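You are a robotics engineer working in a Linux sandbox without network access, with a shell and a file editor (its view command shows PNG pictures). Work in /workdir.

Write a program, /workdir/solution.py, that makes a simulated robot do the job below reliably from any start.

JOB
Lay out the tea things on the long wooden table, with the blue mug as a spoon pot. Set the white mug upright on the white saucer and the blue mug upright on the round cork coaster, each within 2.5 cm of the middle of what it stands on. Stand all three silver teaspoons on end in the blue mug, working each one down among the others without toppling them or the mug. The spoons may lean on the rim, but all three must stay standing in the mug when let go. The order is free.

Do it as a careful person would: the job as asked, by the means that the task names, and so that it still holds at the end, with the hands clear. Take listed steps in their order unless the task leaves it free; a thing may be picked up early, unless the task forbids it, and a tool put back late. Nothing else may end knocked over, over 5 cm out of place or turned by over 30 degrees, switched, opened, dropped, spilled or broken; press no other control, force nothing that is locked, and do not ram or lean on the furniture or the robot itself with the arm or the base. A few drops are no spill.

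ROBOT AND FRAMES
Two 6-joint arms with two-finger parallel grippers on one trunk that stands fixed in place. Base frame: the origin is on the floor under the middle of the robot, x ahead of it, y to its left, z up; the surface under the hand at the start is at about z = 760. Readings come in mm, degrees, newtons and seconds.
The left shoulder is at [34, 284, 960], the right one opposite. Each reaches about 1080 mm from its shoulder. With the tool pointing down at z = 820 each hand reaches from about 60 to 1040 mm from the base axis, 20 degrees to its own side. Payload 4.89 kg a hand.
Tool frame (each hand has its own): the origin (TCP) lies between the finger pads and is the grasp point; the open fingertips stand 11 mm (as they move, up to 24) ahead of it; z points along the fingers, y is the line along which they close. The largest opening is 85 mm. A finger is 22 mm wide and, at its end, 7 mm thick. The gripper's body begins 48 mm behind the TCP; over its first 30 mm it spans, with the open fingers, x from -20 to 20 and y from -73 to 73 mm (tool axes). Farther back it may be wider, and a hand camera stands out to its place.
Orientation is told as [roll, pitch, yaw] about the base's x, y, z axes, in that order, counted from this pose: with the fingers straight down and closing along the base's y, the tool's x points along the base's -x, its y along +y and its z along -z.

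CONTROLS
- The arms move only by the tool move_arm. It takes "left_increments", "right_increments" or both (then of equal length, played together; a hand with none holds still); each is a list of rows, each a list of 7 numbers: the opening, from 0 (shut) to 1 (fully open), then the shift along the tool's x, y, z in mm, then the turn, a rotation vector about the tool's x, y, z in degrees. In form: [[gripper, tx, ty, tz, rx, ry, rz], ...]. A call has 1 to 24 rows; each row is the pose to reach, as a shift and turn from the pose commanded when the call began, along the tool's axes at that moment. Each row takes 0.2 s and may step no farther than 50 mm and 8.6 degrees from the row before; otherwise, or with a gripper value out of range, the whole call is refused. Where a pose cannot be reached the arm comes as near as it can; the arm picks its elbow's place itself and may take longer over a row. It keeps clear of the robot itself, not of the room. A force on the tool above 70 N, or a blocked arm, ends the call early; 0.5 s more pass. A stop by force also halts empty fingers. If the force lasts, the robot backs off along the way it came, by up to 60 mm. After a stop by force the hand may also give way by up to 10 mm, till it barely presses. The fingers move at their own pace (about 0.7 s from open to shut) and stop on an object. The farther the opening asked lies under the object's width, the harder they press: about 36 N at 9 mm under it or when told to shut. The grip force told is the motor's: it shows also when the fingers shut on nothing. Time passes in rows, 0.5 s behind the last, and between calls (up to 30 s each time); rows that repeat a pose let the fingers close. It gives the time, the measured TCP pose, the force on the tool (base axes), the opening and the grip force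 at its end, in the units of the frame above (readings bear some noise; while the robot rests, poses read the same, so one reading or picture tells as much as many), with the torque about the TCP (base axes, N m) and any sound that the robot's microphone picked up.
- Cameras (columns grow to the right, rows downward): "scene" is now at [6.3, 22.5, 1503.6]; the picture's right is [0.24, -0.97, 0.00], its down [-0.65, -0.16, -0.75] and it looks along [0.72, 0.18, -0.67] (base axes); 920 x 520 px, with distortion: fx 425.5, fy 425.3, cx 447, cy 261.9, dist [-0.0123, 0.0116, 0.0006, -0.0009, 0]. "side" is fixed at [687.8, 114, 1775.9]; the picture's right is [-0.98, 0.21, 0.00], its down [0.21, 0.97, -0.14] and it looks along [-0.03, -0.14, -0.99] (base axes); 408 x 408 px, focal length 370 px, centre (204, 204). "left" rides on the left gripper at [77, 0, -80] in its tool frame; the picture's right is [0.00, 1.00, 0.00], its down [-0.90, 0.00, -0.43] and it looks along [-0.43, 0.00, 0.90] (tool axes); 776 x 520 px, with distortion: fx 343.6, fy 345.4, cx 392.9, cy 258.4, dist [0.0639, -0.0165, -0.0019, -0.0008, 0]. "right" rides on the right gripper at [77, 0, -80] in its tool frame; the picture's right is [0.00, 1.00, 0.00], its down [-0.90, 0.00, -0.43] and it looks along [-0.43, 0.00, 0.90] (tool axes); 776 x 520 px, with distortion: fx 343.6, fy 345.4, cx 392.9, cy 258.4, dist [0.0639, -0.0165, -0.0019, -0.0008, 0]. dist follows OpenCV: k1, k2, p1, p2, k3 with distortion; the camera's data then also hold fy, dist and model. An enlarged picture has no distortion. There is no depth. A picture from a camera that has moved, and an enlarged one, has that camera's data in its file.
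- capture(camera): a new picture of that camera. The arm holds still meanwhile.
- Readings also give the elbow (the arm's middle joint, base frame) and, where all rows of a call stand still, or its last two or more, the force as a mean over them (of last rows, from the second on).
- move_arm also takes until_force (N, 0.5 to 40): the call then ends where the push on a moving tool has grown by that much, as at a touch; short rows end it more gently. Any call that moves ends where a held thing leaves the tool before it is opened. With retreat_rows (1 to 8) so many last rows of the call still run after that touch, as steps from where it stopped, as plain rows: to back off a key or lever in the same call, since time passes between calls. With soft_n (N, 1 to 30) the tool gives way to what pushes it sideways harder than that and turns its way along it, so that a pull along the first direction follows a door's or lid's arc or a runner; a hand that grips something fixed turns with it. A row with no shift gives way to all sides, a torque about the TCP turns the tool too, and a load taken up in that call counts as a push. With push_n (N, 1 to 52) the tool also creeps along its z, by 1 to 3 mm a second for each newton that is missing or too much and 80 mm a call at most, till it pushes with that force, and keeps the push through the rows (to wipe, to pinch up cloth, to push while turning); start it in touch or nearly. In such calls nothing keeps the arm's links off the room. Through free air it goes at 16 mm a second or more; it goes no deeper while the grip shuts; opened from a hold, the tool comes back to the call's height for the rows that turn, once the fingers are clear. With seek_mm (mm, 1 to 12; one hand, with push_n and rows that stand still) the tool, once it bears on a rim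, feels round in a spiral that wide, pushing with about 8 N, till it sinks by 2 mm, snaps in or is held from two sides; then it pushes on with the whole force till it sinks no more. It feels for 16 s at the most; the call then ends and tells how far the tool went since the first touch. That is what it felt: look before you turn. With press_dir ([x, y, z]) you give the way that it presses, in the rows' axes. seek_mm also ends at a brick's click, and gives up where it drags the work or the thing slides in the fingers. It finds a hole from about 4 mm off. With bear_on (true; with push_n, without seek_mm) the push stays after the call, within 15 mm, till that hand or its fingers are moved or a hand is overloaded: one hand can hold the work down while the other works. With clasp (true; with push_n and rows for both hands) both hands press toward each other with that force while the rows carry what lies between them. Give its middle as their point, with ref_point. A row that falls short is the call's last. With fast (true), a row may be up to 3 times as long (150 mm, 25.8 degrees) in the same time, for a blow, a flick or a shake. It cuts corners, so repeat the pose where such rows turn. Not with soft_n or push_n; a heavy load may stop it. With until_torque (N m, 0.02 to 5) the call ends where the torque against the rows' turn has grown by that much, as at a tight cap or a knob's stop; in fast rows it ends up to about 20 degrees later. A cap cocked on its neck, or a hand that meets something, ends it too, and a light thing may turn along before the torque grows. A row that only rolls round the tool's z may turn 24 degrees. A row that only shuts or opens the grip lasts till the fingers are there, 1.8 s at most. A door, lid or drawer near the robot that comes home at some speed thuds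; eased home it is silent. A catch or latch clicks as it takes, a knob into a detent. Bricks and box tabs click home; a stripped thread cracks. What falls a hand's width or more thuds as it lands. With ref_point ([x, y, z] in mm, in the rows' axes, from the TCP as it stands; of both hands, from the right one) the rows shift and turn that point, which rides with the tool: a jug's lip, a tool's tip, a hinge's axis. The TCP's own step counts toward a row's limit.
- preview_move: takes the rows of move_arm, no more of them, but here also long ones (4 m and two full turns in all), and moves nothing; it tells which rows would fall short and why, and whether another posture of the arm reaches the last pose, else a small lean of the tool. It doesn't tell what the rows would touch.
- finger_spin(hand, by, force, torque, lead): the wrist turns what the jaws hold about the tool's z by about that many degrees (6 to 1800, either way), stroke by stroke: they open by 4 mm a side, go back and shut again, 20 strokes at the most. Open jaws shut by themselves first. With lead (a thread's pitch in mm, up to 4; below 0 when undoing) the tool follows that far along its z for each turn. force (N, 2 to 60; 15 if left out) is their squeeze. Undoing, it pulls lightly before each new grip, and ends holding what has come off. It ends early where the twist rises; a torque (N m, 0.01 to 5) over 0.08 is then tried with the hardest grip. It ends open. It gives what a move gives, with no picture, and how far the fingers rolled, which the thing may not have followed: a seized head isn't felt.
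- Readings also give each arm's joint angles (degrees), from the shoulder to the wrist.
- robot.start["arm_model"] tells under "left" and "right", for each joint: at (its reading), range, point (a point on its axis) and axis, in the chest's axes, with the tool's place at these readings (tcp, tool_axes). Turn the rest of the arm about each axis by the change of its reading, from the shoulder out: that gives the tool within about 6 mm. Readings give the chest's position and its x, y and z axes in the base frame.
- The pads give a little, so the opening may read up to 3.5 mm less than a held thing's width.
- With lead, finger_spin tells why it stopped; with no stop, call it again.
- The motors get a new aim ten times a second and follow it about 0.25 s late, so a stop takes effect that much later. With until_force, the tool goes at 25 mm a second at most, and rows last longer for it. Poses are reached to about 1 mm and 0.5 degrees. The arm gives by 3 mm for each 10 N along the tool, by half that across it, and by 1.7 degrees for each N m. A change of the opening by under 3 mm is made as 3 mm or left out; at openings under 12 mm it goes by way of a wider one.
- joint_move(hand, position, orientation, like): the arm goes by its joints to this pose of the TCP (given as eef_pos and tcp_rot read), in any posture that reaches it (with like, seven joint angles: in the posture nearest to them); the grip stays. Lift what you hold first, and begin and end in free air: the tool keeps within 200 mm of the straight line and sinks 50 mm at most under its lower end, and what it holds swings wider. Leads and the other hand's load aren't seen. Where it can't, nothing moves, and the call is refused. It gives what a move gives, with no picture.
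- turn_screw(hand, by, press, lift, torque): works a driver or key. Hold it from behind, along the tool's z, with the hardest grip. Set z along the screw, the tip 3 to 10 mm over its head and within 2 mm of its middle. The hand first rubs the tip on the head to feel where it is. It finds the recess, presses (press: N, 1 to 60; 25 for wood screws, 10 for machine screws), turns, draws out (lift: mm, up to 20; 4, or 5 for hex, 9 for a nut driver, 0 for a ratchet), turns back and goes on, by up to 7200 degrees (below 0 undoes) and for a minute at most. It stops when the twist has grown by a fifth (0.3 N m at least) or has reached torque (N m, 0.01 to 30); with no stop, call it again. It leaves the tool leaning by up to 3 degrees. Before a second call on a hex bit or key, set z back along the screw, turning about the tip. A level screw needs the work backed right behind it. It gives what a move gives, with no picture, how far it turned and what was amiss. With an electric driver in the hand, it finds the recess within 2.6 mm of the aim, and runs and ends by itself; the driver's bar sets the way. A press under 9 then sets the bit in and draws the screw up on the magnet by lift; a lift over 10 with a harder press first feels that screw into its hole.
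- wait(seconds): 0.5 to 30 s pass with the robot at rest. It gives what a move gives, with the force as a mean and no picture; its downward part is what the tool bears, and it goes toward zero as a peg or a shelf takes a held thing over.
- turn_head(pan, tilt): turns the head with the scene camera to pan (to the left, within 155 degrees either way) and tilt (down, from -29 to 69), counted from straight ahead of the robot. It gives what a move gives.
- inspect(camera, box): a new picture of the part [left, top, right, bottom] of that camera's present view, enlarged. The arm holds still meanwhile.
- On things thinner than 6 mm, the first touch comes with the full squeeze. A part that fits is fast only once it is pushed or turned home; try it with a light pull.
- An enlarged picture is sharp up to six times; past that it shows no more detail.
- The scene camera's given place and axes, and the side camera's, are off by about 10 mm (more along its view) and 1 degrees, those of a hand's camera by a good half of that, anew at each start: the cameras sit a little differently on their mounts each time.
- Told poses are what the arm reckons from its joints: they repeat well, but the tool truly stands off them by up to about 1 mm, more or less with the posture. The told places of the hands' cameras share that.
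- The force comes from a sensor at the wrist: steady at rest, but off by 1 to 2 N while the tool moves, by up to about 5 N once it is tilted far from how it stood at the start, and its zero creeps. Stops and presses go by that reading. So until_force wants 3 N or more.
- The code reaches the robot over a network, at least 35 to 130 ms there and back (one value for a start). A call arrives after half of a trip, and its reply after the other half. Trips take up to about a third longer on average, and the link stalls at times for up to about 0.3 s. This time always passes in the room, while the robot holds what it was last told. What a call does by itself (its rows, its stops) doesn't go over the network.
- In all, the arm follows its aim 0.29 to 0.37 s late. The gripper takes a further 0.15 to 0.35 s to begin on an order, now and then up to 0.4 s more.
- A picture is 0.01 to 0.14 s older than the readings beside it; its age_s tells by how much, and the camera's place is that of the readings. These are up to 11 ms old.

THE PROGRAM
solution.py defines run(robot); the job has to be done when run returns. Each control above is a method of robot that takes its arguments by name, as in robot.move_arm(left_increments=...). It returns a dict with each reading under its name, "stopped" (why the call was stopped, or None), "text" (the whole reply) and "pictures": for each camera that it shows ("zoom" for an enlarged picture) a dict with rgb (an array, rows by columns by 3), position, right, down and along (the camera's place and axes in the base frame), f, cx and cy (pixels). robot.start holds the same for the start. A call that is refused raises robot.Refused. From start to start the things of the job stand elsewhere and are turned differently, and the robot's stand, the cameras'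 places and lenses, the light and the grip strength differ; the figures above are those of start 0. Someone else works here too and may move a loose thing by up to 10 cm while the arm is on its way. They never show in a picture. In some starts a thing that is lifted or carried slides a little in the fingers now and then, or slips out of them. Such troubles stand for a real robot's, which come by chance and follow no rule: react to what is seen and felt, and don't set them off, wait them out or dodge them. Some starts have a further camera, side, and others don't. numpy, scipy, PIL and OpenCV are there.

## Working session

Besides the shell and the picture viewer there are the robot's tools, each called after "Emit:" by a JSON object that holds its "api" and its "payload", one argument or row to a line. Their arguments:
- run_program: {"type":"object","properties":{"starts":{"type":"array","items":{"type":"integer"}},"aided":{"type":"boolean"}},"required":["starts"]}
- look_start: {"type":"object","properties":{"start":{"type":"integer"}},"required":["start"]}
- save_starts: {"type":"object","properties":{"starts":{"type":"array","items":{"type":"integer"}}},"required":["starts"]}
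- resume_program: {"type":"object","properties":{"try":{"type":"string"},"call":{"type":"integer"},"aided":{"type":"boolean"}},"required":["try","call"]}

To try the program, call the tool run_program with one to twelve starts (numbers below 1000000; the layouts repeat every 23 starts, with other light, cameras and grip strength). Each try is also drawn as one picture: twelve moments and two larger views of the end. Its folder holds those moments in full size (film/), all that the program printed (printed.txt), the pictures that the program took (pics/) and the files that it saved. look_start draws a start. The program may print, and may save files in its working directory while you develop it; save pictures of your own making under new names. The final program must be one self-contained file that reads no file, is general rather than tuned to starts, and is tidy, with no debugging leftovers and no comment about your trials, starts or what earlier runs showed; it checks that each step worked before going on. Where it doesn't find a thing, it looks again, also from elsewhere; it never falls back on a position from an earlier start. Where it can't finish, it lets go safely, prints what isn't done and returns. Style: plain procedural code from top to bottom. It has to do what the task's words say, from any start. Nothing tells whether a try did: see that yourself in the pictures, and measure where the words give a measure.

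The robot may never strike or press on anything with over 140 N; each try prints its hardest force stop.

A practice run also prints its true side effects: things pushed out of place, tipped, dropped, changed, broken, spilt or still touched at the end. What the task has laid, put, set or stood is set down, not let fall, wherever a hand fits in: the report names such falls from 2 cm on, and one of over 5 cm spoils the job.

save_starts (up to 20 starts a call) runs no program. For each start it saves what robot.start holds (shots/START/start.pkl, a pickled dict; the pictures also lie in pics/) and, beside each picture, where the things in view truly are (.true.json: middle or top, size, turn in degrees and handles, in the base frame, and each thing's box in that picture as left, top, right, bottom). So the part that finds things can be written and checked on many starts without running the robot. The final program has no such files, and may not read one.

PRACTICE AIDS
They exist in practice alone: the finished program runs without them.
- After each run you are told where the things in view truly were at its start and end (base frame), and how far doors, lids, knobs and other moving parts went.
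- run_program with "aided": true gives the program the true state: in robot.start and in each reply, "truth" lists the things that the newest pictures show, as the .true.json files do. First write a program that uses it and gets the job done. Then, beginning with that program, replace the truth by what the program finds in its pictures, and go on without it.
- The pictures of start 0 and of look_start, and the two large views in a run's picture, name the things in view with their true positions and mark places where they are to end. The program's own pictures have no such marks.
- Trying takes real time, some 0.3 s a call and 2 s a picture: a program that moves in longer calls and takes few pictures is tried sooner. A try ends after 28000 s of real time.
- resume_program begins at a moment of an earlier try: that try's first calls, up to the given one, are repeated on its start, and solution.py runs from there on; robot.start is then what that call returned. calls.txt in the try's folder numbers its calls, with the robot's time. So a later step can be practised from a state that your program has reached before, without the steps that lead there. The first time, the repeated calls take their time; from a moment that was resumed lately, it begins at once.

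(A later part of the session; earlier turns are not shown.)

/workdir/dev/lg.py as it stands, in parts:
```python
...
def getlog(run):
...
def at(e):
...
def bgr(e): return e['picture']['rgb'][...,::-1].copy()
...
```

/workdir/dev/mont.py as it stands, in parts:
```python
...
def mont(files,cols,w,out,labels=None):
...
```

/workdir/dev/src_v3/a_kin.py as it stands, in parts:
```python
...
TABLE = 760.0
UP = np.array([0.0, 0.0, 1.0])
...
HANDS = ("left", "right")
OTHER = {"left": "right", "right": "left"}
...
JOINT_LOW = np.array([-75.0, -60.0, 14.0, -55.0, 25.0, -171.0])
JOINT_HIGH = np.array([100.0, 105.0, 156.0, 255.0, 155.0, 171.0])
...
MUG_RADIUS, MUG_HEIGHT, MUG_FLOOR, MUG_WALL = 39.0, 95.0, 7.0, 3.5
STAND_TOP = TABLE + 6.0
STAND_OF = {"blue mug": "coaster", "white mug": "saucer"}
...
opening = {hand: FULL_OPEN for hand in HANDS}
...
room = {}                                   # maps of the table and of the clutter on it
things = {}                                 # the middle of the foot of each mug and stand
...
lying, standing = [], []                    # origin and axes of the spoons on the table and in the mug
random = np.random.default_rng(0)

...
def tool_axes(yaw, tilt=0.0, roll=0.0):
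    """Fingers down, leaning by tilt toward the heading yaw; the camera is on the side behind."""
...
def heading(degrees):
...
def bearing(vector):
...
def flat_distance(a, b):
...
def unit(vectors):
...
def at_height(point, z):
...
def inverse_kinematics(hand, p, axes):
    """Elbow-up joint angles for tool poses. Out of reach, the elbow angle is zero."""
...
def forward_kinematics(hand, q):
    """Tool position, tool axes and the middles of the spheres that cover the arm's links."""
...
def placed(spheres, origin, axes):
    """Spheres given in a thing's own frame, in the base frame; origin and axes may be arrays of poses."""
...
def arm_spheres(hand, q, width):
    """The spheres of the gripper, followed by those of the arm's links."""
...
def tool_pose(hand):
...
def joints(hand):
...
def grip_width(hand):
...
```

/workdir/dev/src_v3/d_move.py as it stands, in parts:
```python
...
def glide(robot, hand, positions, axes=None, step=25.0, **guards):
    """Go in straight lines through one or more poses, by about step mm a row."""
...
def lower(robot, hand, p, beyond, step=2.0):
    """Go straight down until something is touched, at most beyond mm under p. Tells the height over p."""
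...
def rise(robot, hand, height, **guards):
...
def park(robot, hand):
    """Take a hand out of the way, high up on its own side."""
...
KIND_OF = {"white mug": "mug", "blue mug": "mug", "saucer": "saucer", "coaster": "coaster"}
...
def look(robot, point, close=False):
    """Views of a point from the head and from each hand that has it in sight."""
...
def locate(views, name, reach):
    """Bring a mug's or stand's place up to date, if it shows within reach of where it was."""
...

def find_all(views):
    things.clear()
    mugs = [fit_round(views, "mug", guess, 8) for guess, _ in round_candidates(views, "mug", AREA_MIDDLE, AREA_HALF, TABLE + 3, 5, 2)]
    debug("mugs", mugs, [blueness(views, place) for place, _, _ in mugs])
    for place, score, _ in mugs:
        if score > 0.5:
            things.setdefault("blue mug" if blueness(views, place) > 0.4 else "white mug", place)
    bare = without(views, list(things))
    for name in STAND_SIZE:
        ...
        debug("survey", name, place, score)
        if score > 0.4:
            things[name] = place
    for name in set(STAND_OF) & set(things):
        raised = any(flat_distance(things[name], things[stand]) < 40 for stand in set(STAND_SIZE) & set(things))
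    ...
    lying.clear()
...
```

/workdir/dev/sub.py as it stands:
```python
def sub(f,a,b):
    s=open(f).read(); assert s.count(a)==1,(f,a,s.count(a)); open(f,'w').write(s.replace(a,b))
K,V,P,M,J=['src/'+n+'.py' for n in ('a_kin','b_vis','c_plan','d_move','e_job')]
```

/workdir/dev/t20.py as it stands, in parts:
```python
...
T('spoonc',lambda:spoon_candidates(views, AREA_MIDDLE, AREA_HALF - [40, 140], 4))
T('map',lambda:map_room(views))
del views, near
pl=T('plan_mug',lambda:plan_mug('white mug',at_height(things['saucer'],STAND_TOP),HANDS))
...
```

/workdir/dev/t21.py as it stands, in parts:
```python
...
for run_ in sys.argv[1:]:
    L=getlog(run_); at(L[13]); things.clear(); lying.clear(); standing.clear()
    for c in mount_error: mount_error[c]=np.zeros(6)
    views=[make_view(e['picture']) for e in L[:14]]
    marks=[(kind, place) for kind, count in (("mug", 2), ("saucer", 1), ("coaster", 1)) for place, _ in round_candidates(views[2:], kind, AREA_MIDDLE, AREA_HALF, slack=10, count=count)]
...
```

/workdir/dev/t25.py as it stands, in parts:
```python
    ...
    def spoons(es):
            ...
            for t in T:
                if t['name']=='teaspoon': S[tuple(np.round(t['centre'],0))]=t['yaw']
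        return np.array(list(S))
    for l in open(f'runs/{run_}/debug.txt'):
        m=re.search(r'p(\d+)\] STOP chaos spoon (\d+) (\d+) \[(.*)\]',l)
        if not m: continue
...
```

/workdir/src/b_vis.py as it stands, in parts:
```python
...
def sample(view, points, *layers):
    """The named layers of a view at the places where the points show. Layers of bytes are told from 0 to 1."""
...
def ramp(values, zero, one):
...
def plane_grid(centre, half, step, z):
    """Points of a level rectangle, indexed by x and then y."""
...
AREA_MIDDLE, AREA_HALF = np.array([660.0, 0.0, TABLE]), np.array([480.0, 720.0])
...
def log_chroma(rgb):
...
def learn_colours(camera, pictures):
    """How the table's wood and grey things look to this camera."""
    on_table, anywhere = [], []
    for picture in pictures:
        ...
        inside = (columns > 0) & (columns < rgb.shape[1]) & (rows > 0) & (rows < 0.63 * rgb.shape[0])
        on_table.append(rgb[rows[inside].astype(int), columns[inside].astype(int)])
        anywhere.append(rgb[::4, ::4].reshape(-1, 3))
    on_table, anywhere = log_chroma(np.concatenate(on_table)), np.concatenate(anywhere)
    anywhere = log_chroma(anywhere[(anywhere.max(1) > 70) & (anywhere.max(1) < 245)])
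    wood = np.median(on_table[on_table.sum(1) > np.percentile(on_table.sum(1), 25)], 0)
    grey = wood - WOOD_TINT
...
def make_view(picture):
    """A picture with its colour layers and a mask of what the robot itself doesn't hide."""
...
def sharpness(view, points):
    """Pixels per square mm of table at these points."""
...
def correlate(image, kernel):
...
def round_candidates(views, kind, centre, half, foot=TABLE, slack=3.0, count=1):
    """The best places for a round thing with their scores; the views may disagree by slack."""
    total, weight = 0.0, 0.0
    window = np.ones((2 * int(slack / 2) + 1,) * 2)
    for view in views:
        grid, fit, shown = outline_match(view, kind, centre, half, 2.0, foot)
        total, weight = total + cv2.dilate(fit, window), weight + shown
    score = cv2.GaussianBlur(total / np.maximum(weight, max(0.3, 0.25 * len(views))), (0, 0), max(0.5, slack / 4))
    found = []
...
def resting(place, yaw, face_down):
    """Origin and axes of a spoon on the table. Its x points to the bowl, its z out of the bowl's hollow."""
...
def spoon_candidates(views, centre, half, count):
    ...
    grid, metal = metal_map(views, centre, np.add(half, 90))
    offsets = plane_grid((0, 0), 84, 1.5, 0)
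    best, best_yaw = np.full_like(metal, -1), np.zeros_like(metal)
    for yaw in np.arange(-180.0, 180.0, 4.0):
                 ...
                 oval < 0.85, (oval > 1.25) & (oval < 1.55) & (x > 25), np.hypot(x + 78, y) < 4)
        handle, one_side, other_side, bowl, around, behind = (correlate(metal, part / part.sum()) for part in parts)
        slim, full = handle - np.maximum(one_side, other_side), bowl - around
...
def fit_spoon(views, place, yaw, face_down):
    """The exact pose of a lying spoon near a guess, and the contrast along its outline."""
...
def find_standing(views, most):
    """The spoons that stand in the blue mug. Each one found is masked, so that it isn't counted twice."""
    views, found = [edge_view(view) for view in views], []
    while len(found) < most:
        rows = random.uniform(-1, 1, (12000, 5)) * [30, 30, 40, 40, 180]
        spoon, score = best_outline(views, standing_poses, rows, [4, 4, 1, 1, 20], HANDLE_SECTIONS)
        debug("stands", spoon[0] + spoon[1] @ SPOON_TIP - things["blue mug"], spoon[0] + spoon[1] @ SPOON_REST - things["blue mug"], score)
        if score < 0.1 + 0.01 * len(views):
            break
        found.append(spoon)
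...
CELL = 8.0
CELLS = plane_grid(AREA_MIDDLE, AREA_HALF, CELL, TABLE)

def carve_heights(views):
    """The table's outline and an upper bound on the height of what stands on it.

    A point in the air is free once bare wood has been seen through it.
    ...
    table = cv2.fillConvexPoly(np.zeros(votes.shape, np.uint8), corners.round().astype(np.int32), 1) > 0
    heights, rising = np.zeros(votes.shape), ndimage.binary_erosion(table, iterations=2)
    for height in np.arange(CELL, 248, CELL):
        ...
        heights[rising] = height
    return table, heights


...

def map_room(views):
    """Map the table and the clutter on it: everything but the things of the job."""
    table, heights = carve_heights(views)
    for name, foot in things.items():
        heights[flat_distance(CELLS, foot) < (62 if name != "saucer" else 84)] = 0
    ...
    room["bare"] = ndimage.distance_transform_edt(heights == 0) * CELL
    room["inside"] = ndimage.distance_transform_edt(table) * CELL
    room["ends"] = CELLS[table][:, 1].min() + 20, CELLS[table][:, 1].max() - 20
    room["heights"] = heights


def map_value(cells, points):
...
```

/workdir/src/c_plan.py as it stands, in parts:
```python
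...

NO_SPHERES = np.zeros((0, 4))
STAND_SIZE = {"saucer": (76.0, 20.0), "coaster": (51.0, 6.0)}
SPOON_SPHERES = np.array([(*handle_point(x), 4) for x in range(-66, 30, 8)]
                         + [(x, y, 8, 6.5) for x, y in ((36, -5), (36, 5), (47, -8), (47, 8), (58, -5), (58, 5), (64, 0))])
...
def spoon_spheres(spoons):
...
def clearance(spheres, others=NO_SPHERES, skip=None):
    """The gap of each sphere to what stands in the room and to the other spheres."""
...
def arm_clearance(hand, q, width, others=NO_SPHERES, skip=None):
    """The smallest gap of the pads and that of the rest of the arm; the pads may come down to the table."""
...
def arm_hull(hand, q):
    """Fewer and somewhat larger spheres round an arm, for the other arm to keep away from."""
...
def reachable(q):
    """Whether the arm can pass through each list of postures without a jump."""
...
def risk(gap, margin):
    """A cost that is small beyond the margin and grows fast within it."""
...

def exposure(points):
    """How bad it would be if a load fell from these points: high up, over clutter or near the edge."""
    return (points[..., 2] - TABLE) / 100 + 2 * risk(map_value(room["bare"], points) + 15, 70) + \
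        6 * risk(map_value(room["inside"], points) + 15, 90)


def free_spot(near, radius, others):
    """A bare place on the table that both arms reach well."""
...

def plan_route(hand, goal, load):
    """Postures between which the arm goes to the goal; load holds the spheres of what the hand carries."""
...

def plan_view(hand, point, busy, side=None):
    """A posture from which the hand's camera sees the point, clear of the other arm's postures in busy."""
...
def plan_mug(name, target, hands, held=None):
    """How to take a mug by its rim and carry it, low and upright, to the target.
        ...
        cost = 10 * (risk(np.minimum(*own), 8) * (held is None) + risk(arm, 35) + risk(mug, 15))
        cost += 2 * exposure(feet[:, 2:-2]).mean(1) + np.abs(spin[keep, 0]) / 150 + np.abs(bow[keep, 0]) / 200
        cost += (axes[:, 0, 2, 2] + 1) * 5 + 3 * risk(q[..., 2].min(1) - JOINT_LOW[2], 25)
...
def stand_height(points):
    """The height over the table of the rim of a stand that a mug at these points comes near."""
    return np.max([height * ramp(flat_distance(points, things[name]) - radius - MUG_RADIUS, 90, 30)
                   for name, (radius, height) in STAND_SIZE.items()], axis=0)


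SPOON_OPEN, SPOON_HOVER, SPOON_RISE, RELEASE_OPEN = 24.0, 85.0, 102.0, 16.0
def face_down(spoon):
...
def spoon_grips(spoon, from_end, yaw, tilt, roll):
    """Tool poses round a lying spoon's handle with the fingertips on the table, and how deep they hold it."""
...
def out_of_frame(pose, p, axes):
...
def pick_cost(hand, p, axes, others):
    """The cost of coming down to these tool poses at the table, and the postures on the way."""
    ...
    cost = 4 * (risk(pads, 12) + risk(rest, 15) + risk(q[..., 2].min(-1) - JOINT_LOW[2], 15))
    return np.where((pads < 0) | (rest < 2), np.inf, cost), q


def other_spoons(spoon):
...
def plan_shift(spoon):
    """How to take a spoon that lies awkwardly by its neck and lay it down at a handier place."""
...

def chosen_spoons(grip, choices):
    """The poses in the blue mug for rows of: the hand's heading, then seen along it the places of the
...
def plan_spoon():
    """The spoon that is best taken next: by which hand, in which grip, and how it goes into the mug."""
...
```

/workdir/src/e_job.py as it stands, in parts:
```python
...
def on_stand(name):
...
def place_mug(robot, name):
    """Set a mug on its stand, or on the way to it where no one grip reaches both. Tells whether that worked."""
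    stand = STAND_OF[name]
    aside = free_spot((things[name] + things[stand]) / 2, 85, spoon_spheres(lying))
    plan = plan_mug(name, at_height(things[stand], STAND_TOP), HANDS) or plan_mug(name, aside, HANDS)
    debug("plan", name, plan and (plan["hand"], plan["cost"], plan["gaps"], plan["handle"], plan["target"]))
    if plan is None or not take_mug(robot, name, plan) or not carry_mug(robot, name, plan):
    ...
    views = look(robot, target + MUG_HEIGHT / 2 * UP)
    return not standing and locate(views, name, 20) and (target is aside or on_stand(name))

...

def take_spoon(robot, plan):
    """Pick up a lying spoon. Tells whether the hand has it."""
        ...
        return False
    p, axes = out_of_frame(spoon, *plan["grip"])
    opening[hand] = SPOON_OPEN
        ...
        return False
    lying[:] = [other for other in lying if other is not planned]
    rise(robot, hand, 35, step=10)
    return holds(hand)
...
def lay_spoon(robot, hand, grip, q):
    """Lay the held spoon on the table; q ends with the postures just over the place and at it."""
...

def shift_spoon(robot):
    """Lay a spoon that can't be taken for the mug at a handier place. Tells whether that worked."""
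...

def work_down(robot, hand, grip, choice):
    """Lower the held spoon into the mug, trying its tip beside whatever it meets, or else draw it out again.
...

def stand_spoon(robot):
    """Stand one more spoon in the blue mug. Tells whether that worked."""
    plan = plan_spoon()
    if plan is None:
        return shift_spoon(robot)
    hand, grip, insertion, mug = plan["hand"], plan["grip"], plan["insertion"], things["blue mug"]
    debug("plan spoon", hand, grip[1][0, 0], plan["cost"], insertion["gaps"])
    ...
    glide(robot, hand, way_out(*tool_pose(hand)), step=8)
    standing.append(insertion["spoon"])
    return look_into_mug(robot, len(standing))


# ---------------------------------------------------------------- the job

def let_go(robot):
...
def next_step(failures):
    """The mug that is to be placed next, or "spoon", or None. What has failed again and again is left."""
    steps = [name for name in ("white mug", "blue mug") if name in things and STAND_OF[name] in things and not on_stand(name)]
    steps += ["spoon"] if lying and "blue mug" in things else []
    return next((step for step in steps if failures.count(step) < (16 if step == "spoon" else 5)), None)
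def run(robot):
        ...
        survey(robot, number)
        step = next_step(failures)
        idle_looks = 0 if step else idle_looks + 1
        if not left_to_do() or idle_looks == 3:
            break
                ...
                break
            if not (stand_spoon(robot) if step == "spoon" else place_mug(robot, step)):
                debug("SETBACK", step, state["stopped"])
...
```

```bash
cd /workdir; cat > dev/t26.py <<'EOF'
__name__='x'; exec(open('dev/lg.py').read())
L=getlog('015_start21'); at(L[160]); 
H=room['heights']; solid = H[..., None] >= np.maximum(CELL * np.arange(46), 1); room["distance"] = ndimage.distance_transform_edt(~solid) * CELL - CELL / 2
print(things,[(s[0],bearing(s[1][:,0])) for s in lying],standing)
for s in lying:
    for hand in HANDS:
        p,axes,_=spoon_grips(s,43,0,0,0); c,q=pick_cost(hand,p,axes,other_spoons(s)); print(hand,c,arm_clearance(hand,q,SPOON_OPEN,other_spoons(s)))
    print(free_spot(s[0],95,other_spoons(s)))
im=cv2.applyColorMap(np.uint8(np.clip(H*4,0,255)),cv2.COLORMAP_JET)[::-1,::-1]
im=cv2.resize(im,None,fx=5,fy=5,interpolation=cv2.INTER_NEAREST)
ks=[k for k in range(123,137)]
mont([im,bgr(L[124]),bgr(L[126])],3,520,'dev/m1.png',['h','124','126'])
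EOF
rm -f dev/m1.png; python dev/t26.py
```

```text
{'blue mug': array([903.9,  20.6, 766. ]), 'white mug': array([ 705.8, -216.6,  766. ]), 'saucer': array([ 701.1, -216.9,  760. ]), 'coaster': array([899. ,  22.9, 760. ])} [(array([881.3,  67.1, 760. ]), np.float64(-155.5)), (array([713.3,  -5.6, 760. ]), np.float64(76.0))] []
left inf (array([-3.3, -3.3, -5. ]), array([-100. ,  -15.8,  -25.7]))
right inf (array([ 7.7,  3.4, -5. ]), array([-100., -100., -100.]))
[530.  30. 760.]
left inf (array([ 8.7, -5.4, -5.4]), array([ 24.9, -20. , -25. ]))
right inf (array([ 8.7, -5.4, -5.4]), array([ 24.9, -20. , -25. ]))
[550.  20. 760.]
```

View /workdir/dev/m1.png

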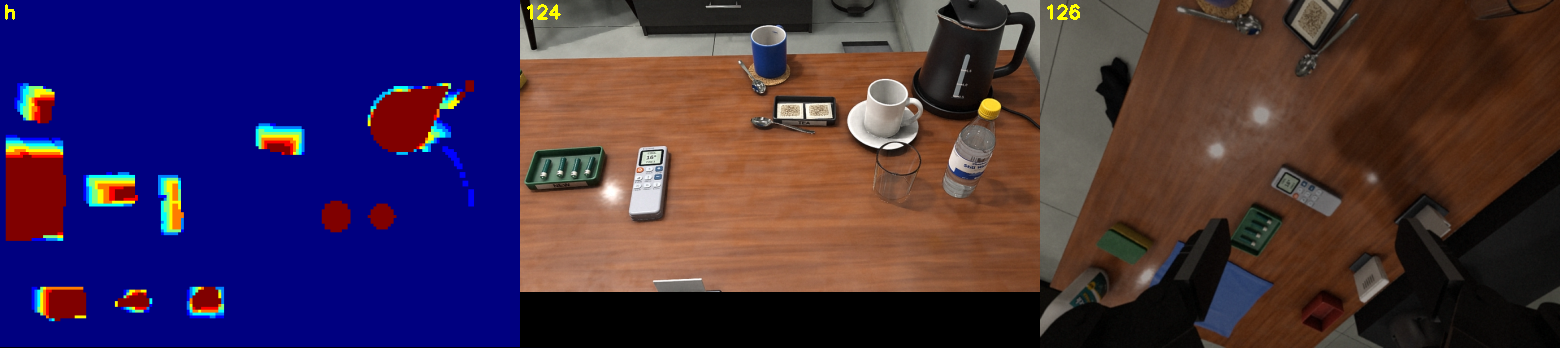

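```bash
cd /workdir; python - <<'EOF'
exec(open('dev/sub.py').read())
# --- standing threshold
sub(K,'''random = np.random''','''released, misses = [], []                   # where spoons were let go in the mug, and where picks came to nothing
random = np.random''')
sub(V,'''        if score < 0.1 + 0.01 * len(views):
''','''        if score < (0.1 if len(found) < len(released) else 0.3) + 0.01 * len(views):
''')
sub(V,'''    """The spoons that stand in the blue mug. Each one found is masked, so that it isn't counted twice."""''',
'''    """The spoons that stand in the blue mug. Each one found is masked, so that it isn't counted twice.

    More spoons than were let go there have to show plainly.
    """''')
sub(J,'''    standing.append(insertion["spoon"])
''','''    standing.append(insertion["spoon"])
    released.append(insertion["spoon"])
''')
# --- table edge
sub(V,'''    offsets = plane_grid((0, 0), 84, 1.5, 0)
''','''    # Beyond the table's edge, a handle may hang unseen against the floor.
    on_wood = on_table(grid)
    images = [np.where(on_wood, metal, 0.6)] + [np.where(on_wood, metal, 0.1)] * 5
    offsets = plane_grid((0, 0), 84, 1.5, 0)
''')
sub(V,'''(correlate(metal, part / part.sum()) for part in parts)''','''map(correlate, images, (part / part.sum() for part in parts))''')
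sub(V,'''        total, weight = 0.0, 0.0
        for view in views:
            metal_in, seen_in = sample(view, places[:, None] + inner @ back, "metal", "seen")
            metal_out, seen_out = sample(view, places[:, None] + outer @ back, "metal", "seen")
            seen = seen_in * seen_out * min(sharpness(view, place), 2.0)
''','''        within, around = places[:, None] + inner @ back, places[:, None] + outer @ back
        total, weight = 0.0, 0.0
        for view in views:
            (metal_in, seen_in), (metal_out, seen_out) = (sample(view, line, "metal", "seen") for line in (within, around))
            seen = seen_in * seen_out * on_table(around) * min(sharpness(view, place), 2.0)
''')
sub(V,'''def carve_heights(views):
    """The table's outline and an upper bound on the height of what stands on it.
''','''def map_table(views):
    """Map the table's outline. Tells an upper bound on the height of what stands on it.
''')
sub(V,'''    heights, rising = np.zeros(votes.shape)''','''    room["inside"] = ndimage.distance_transform_edt(table) * CELL
    room["ends"] = CELLS[table][:, 1].min() + 20, CELLS[table][:, 1].max() - 20
    heights, rising = np.zeros(votes.shape)''')
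sub(V,'''    return table, heights
''','''    return heights
''')
sub(V,'''def map_room(views):
    """Map the table and the clutter on it: everything but the things of the job."""
    table, heights = carve_heights(views)
''','''def map_clutter(views, heights):
    """Map everything on the table but the things of the job."""
''')
sub(V,'''    room["inside"] = ndimage.distance_transform_edt(table) * CELL
    room["ends"] = CELLS[table][:, 1].min() + 20, CELLS[table][:, 1].max() - 20
    room["heights"] = heights
''','''    room["heights"] = heights
''')
s=open(V).read().rstrip()+'''


def on_table(points):
    return map_value(room["inside"], points) > CELL
'''
s=s.replace('''    on_table, anywhere = [], []''','''    table, anywhere = [], []''').replace('on_table.append(','table.append(').replace('on_table, anywhere = log_chroma(np.concatenate(on_table))','table, anywhere = log_chroma(np.concatenate(table))').replace('np.median(on_table[on_table.sum(1) > np.percentile(on_table.sum(1), 25)], 0)','np.median(table[table.sum(1) > np.percentile(table.sum(1), 25)], 0)')
open(V,'w').write(s+'\n\n')
sub(M,'''    lying.clear()
    for place, yaw''','''    lying.clear()
    heights = map_table(views)
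    for place, yaw''')
sub(M,'''    map_room(views)
''','''    map_clutter(views, heights)
''')
sub(M,'''def find_all(views):
    things.clear()
''','''def find_all(views):
    before = dict(things)
    things.clear()
''')
sub(M,'''        if score > 0.4:
            things[name] = place
''','''        if score > (0.25 if name in before and flat_distance(place, before[name]) < 15 else 0.4):
            things[name] = place
''')
# --- exposure, routes
s=open(P).read()
a=s.index('def exposure'); b=s.index('def free_spot')
s=s[:a]+'''def exposure(points):
    """How bad it would be if a load fell from these points. From higher up it leaps farther: into clutter or off the edge."""
    leap = points[..., 2] - TABLE + 40
    return leap / 100 + 3 * risk(map_value(room["bare"], points), leap) + 12 * risk(map_value(room["inside"], points), 1.5 * leap)


'''+s[b:]
a=s.index('def plan_route'); b=s.index('def plan_view')
s=s[:a]+'''def route_costs(hand, corners, load):
    """The cost of going through each list of postures; load holds the spheres of what the hand carries."""
    share = np.linspace(0, 1, 14)[:, None]
    q = (corners[:, :-1, None] * (1 - share) + corners[:, 1:, None] * share).reshape(len(corners), -1, 6)
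    others = np.concatenate([arm_hull(OTHER[hand], joints(OTHER[hand])), spoon_spheres(lying + standing)])
    carried = placed(load, *forward_kinematics(hand, q)[:2])
    spheres = np.concatenate([arm_spheres(hand, q, max(opening[hand], grip_width(hand))), carried], -2)
    gap = np.minimum(clearance(spheres, others), spheres[..., 2] - spheres[..., 3] - TABLE).min(-1)
    travel = np.linalg.norm(np.diff(spheres[..., :3], axis=1), axis=-1).max(-1)
    toll = 1 + 40 * risk(gap, 40) + (3 * exposure(carried[..., :3].mean(-2)) if len(load) else 0)
    tight = gap.min(1) < min(gap[0, 0] - 3, gap[0, -1] - 3, 15)
    return (travel * (toll[:, 1:] + toll[:, :-1])).sum(1) + BARRED * tight


def plan_route(hand, goal, load):
    """Postures between which the arm goes to the goal."""
    start, count = joints(hand), 120
    vias = start + np.sort(random.uniform(0, 1, (count, 2, 1)), 1) * (goal - start)
    for spread in (1.6, 1.0, 0.6, 0.3):
        noise = random.normal([0, -4, 0, 0, 0, 0], [12, 9, 14, 14, 12, 16], (count, 2, 6))
        noise[..., 3] += noise[..., 1] + noise[..., 2]
        noise[::2, 1] = noise[::2, 0]
        vias = np.clip(vias + noise * np.linspace(0, spread, count)[:, None, None], JOINT_LOW + 1, JOINT_HIGH - 1)
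        corners = np.concatenate([np.tile(start, (count, 1, 1)), vias, np.tile(goal, (count, 1, 1))], 1)
        cost = route_costs(hand, corners, load)
        vias = vias[cost.argsort()[np.arange(count) % 6]]
    return corners[cost.argmin()] if cost.min() < BARRED else None


'''+s[b:]
s=s.replace('''NO_SPHERES = np.zeros((0, 4))
''','''NO_SPHERES = np.zeros((0, 4))
BARRED = 1e9
''')
s=s.replace('''    return np.max([height * ramp(flat_distance(points, things[name]) - radius - MUG_RADIUS, 90, 30)
                   for name, (radius, height) in STAND_SIZE.items()], axis=0)
''','''    return np.max([height * ramp(flat_distance(points, things[name]) - radius - MUG_RADIUS, 90, 30)
                   for name, (radius, height) in STAND_SIZE.items() if name in things], axis=0, initial=0)
''')
s=s.replace('cost += 2 * exposure(feet[:, 2:-2]).mean(1)','cost += exposure(feet[:, 2:-2]).mean(1) + lift[keep, 0] / 100')
s=s.replace('''    return np.where((pads < 0) | (rest < 2), np.inf, cost), q
''','''    return np.where((pads < 0) | (rest < 2) | ~on_table(p + 24 * axes[..., 2]), np.inf, cost), q
''')
a=s.index('def chosen_spoons')
s=s[:a]+'''def plan_drag(spoon):
    """How to draw a spoon clear of its neighbours or of the edge, with the shut fingers on its bowl."""
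    count, best, others = 2000, None, other_spoons(spoon)
    bowl = at_height(spoon[0] + 47 * spoon[1][:, 0], TABLE + (18 if face_down(spoon) else 7))
    for hand in HANDS:
        axes = tool_axes(random.uniform(-180, 180, count), random.uniform(-35, 35, count), random.uniform(-20, 20, count))
        way = heading(random.uniform(-180, 180, count)) * random.uniform(50, 150, (count, 1))
        lifts, shares = np.array([[SPOON_HOVER, 35, 0, 0, 0, 0, SPOON_HOVER], [0, 0, 0, 0.3, 0.6, 1, 1]])[..., None]
        p = (bowl - 24 * axes[..., 2])[:, None] + lifts * UP + shares * way[:, None]
        q = inverse_kinematics(hand, p, np.repeat(axes[:, None], len(lifts), 1))
        pads, rest = (gap.min(1) for gap in arm_clearance(hand, q, 0, others))
        middle = bowl + way - 47 * unit(way + 60 * spoon[1][:, 0])
        room_there = np.minimum(map_value(room["inside"], middle) - 50, clearance(np.c_[middle, np.zeros(count)], others))
        cost = 2 * risk(pads, 6) + 4 * risk(rest, 12) + 10 * risk(room_there, 120) + 8 * (axes[:, 2, 2] + 1)
        cost += np.linalg.norm(way, axis=1) / 200 + 1 - unit(way) @ spoon[1][:, 0]
        cost[(pads < -3) | (rest < 0) | ~reachable(q)] = np.inf
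        i = cost.argmin()
        if np.isfinite(cost[i]) and (best is None or cost[i] < best["cost"]):
            best = dict(cost=cost[i], hand=hand, spoon=spoon, hover=q[i, 0], p=p[i, 2], axes=axes[i], way=way[i],
                        gaps=(pads[i], rest[i], room_there[i], axes[i, 2, 2]))
    return best


'''+s[a:]
open(P,'w').write(s)
# --- job
s=open(J).read()
a=s.index('def take_spoon'); b=s.index('    p, axes = out_of_frame(spoon, *plan["grip"])')
s=s[:a]+'''def find_again(robot, spoon):
    """A lying spoon's pose as seen from close by, or None if it has gone."""
    found, contrast = fit_spoon(look(robot, spoon[0]), spoon[0], bearing(spoon[1][:, 0]), face_down(spoon))
    debug("hover", found[0] - spoon[0], bearing(found[1][:, 0]) - bearing(spoon[1][:, 0]), contrast)
    return found if contrast > 0.3 else None


def take_spoon(robot, plan):
    """Pick up a lying spoon. Tells whether the hand has it."""
    hand, planned = plan["hand"], plan["spoon"]
    opening[hand] = 50.0
    misses.append(planned[0])
    spoon = find_again(robot, planned) if travel(robot, hand, plan["q"][0]) else None
    if spoon is None:
        return False
'''+s[b:]
s=s.replace('''    lying[:] = [other for other in lying if other is not planned]
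''','''    misses.pop()
    lying[:] = [other for other in lying if other is not planned]
''')
a=s.index('def shift_spoon'); b=s.index('def work_down')
s=s[:a]+'''def cheapest(plans):
    return min(filter(None, plans), key=lambda plan: plan["cost"], default=None)


def shift_spoon(robot, plan):
    """Lay a spoon that can't be taken for the mug at a handier place. Tells whether that worked."""
    debug("plan shift", plan["hand"], plan["cost"], plan["gaps"], plan["target"])
    hand = plan["hand"]
    park(robot, OTHER[hand])
    if not take_spoon(robot, plan) or not lay_spoon(robot, hand, plan["grip"], plan["q_laid"]):
        return False
    spoon = find_again(robot, resting(plan["target"], plan["yaw"], face_down(plan["spoon"])))
    lying.extend([spoon] if spoon else [])
    return spoon is not None


def drag_spoon(robot, spoons):
    """Draw one of these spoons, which the fingers can't get round, into the open."""
    plan = cheapest(map(plan_drag, spoons))
    debug("plan drag", plan and (plan["hand"], plan["cost"], plan["gaps"], plan["way"]))
    if plan is None:
        return
    hand = plan["hand"]
    misses.clear()
    park(robot, OTHER[hand])
    opening[hand] = 3.0
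    if travel(robot, hand, plan["hover"]):
        glide(robot, hand, plan["p"] + 35 * UP, plan["axes"], step=10)
        height = lower(robot, hand, plan["p"], 10)
        debug("touch", height)
        glide(robot, hand, tool_pose(hand)[0] + plan["way"] - 0.5 * UP, step=5, until_force=12.0)
        rise(robot, hand, SPOON_HOVER, step=12)


'''+s[b:]
s=s.replace('''    plan = plan_spoon()
    if plan is None:
        return shift_spoon(robot)
''','')
s=s.replace('''def stand_spoon(robot):
    """Stand one more spoon in the blue mug. Tells whether that worked."""
''','''def stand_spoon(robot, plan):
    """Stand one more spoon in the blue mug. Tells whether that worked."""
''')
s=s.replace('''# ---------------------------------------------------------------- the job
''','''def handle_spoon(robot):
    """Stand a spoon in the mug, or else make one easier to take. Tells whether all went as foreseen."""
    stubborn = [spoon for spoon in lying if sum(flat_distance(spoon[0], place) < 25 for place in misses) > 1]
    if not stubborn:
        plan = plan_spoon()
        if plan is not None:
            return stand_spoon(robot, plan)
        plan = cheapest(map(plan_shift, lying))
        if plan is not None:
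            return shift_spoon(robot, plan)
    drag_spoon(robot, stubborn or lying)
    return False


# ---------------------------------------------------------------- the job
''')
s=s.replace('(stand_spoon(robot) if step','(handle_spoon(robot) if step')
s=s.replace('''    aside = free_spot((things[name] + things[stand]) / 2, 85, spoon_spheres(lying))
    plan = plan_mug(name, at_height(things[stand], STAND_TOP), HANDS) or plan_mug(name, aside, HANDS)
''','''    aside = free_spot((things[name] + things.get(stand, AREA_MIDDLE)) / 2, 85, spoon_spheres(lying))
    plan = plan_mug(name, at_height(things[stand], STAND_TOP), HANDS) if stand in things else None
    plan = plan or plan_mug(name, aside, HANDS)
''')
s=s.replace('''    """Set a mug on its stand, or on the way to it where no one grip reaches both. Tells whether that worked."""
''','''    """Set a mug on its stand. Tells whether that worked.

    Where no one grip reaches both, or the stand doesn't show and may be under the mug, it is set aside first.
    """
''')
s=s.replace('''    return not standing and locate(views, name, 20) and (target is aside or on_stand(name))''','''    return stand in things and not standing and locate(views, name, 20) and (target is aside or on_stand(name))''')
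s=s.replace('''    steps = [name for name in ("white mug", "blue mug") if name in things and STAND_OF[name] in things and not on_stand(name)]
''','''    steps = [name for name in ("white mug", "blue mug") if name in things and not on_stand(name)]
''')
s=s.replace('''        step = next_step(failures)
        idle_looks = 0 if step else idle_looks + 1
''','''        step = next_step(failures) if number or len(things) == len(KIND_OF) else None
        idle_looks = 0 if step else idle_looks + 1
''')
open(J,'w').write(s)
EOF
sed -i 's/map_room(views)/map_clutter(views,map_table(views))/' dev/t20.py
cat > dev/t27.py <<'EOF'
import sys,re
__name__='x'; exec(open('dev/lg.py').read())
def debug(*a):
    if a[0]=='spoon': print('   ',a[1][:2].round(),a[2],round(a[3],2),round(a[4],2),end=';')
for run_,n in [a.split(':') for a in sys.argv[1:]]:
    L=getlog(run_); ks=[int(re.search(r'p(\d+)\]',l).group(1)) for l in open(f'runs/{run_}/debug.txt') if '] mugs' in l]
    k=ks[int(n)]; at(L[k-1]); standing.clear()
    print(run_,k,{tuple(np.round(t['centre'])) for e in L[k-14:k] for t in (e['truth'] or []) if t['name']=='teaspoon'} .__repr__().replace('np.float64',''))
    find_all([make_view(e['picture']) for e in L[k-14:k]]); print(); print(list(things))
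    for s in lying:
        S=plan_shift(s); D=plan_drag(s)
        print('  ',s[0],'shift',S and round(S['cost'],1),'drag',D and (D['hand'],round(D['cost'],1),np.round(D['gaps'],1),D['way']))
EOF
python dev/t27.py 015_start13:-1 015_start2:-1 015_start21:-1 015_start0:-1 014_start100:0
```

```text
015_start13 200 {((970.0), (51.0), (768.0)), ((931.0), (-43.0), (841.0)), ((935.0), (-29.0), (838.0))}
    [973.  49.] 164.0 0.59 0.63;    [ 969. -545.] -124.0 0.43 0.1;    [ 991. -574.] -132.0 0.37 0.21;    [957. -51.] 112.0 0.32 0.17;
['blue mug', 'white mug', 'saucer', 'coaster']
   [973.4  49.3 775.1] shift None drag ('left', np.float64(2.3), array([27.2, 14.6, 84.4, -1. ]), array([-139.8,   35.6,    0. ]))
015_start2 204 {((1009.0), (108.0), (8.0)), ((898.0), (-9.0), (837.0)), ((959.0), (147.0), (768.0))}
    [961. 149.] -152.0 0.6 0.56;    [ 985. -554.] -132.0 0.43 0.09;    [ 970. -487.] -124.0 0.41 0.09;    [ 952. -540.] 96.0 0.38 0.08;
['blue mug', 'white mug', 'saucer', 'coaster']
   [960.5 148.6 775.1] shift None drag ('left', np.float64(1.9), array([71.8, 31. , 94. , -1. ]), array([-136.8,  -23.7,    0. ]))
015_start21 543 {((712.0), (-4.0), (767.0)), ((879.0), (68.0), (767.0)), ((1825.0), (369.0), (7.0))}
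    [881.  67.] -156.0 0.78 0.63;    [ 973. -490.] -132.0 0.46 0.12;    [713.  -6.] 72.0 0.42 0.52;    [974. 101.] -164.0 0.4 0.24;
['blue mug', 'white mug', 'saucer', 'coaster']
   [881.3  67.2 760. ] shift None drag ('right', np.float64(3.0), array([ 5. , 16.3, 87. , -1. ]), array([-89.6, 100.7,   0. ]))
   [713.3  -5.9 760. ] shift None drag ('left', np.float64(1.3), array([ 18.6,  17.7, 113.1,  -1. ]), array([  4.2, 131.2,   0. ]))
015_start0 30 {((580.0), (60.0), (767.0)), ((890.0), (222.0), (767.0)), ((763.0), (305.0), (767.0))}
    [580.  60.] -4.0 0.75 0.59;    [890. 222.] -84.0 0.72 0.59;    [763. 305.] -156.0 0.68 0.56;    [ 973. -491.] -132.0 0.46 0.12;
['blue mug', 'white mug', 'saucer', 'coaster']
   [579.9  59.9 760. ] shift 0.6 drag ('right', np.float64(1.2), array([ 68.3,  22. , 106.6,  -1. ]), array([46.2, 26.7,  0. ]))
   [890.4 222.2 760. ] shift 0.8 drag ('left', np.float64(1.8), array([ 64.7,  20.9, 118. ,  -1. ]), array([-112.1,  -77.7,    0. ]))
   [763.4 305.4 760. ] shift 0.7 drag ('left', np.float64(2.0), array([27.3, 22.4, 74.7, -1. ]), array([-25.6, -44.8,   0. ]))
014_start100 14 set()
    [ 358. -142.] -164.0 0.68 0.48;    [598. -26.] 164.0 0.63 0.48;    [ 490. -256.] -28.0 0.58 0.34;    [1047.  570.] 92.0 0.39 0.26;
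['blue mug', 'white mug', 'saucer', 'coaster']
   [ 358.3 -142.3  760. ] shift 0.6 drag ('right', np.float64(3.8), array([94. , 21.4, 77.8, -1. ]), array([53.3, 16.2,  0. ]))
   [597.9 -26.3 760. ] shift 0.7 drag ('left', np.float64(2.0), array([ 43.5,  22.7, 101. ,  -1. ]), array([-72. , -81.6,   0. ]))
   [ 490.  -256.1  760. ] shift 0.7 drag ('left', np.float64(2.0), array([51.8, 21.2, 92.7, -1. ]), array([ -7. , -54.5,   0. ]))
```

```bash
cd /workdir && ls && wc -l src/*.py && cat dev/build.sh && cat dev/hook.py && cat dev/chaos.py
```

```text
__pycache__
dev
pics
runs
shots
solution.py
src
start0
  183 src/a_kin.py
  528 src/b_vis.py
  370 src/c_plan.py
  243 src/d_move.py
  296 src/e_job.py
 1620 total
#!/bin/sh
cd /workdir; cat src/*.py dev/hook.py "$@" > solution.py; python -m py_compile solution.py && python -m pyflakes solution.py 2>/dev/null | head; true


import pickle, traceback, time
np.set_printoptions(precision=1, suppress=True, linewidth=200)
LOG = []; CALLS = [0]; LAST = {}
def fmt(a):
    if isinstance(a, float): return f"{a:.2f}"
    if isinstance(a, (tuple, list)): return "(" + " ".join(fmt(x) for x in a) + ")"
    if isinstance(a, dict): return " ".join(f"{k}:{fmt(v)}" for k, v in a.items())
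    return str(a)
def debug(*a):
    with open("debug.txt", "a") as out: print(f"[{CALLS[0]} {state.get('clock')} p{len(LOG)}]", *[fmt(x) for x in a], file=out)
class Spy:
    def __init__(s, r): s.r = r; s.start = r.start; s.Refused = r.Refused
    def __getattr__(s, n):
        def f(**k):
            r = getattr(s.r, n)(**k); CALLS[0] += 1
            if n == "move_arm":
                h = "left" if "left_increments" in k else "right"
                with open("moves.txt", "a") as out: print(CALLS[0], r["clock"], h, len(k[h + "_increments"]), r[h + "_eef_pos"], r[h + "_tcp_rot"], "F", r[h + "_force"], "w", r[h + "_gripper_width"], r[h + "_grip_force"], (r["stopped"] or "")[:75], r.get("sound", ""), file=out)
                LAST["keys"] = list(r)
            if r.get("stopped") and "as much as was asked" not in r["stopped"]: debug("STOP", r["stopped"][:150])
            if n in ("capture", "inspect"):
                LOG.append(dict(call=CALLS[0], truth=r.get("truth"), state={a: b for a, b in state.items() if a not in ("pictures", "text", "truth", "arm_model")},
                                mount=dict(mount_error), things=dict(things), handles=dict(handles), lying=list(lying), standing=list(standing), opening=dict(opening)))
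            return r
        return f
plain_snap = snap
def snap(robot, camera, box=None):
    p = plain_snap(robot, camera, box)
    LOG[-1]["picture"] = dict(p, rgb=cv2.imencode(".jpg", p["rgb"], [cv2.IMWRITE_JPEG_QUALITY, 98, cv2.IMWRITE_JPEG_SAMPLING_FACTOR, cv2.IMWRITE_JPEG_SAMPLING_FACTOR_444])[1])
    return p
plain_run = run
def run(robot):
    t = time.time()
    try: plain_run(Spy(robot))
    except Exception: traceback.print_exc(file=__import__("sys").stdout)
    pickle.dump(dict(log=LOG, colours=colour_reference, room={k: v for k, v in room.items() if k != "distance"}), open("log.pkl", "wb"))
    debug("end", time.time() - t)

chaos = np.random.default_rng(int(abs(time.time() * 1000)) % 100000)
DROPS = {"spoon": 4, "mug": 1}
plain_send = send
def send(robot, hand, positions, axes, **guards):
    import inspect
    callers = [f.function for f in inspect.stack()[1:4]]
    kind = "spoon" if callers[:2] == ["swing", "travel"] and holds(hand) else "mug" if callers[1] == "carry_mug" else None
    if kind and DROPS[kind] > 0 and chaos.random() < (0.8 if kind == "spoon" else 0.5) and len(positions) > 6:
        DROPS[kind] -= 1
        n = int(chaos.integers(2, int(len(positions) * (0.7 if kind == "spoon" else 1))))
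        plain_send(robot, hand, positions[:n], axes[:n])
        debug("STOP chaos", kind, n, len(positions), tool_pose(hand)[0])
        set_grip(robot, hand, 22); set_grip(robot, hand, 0)
        return "chaos"
    return plain_send(robot, hand, positions, axes, **guards)
```

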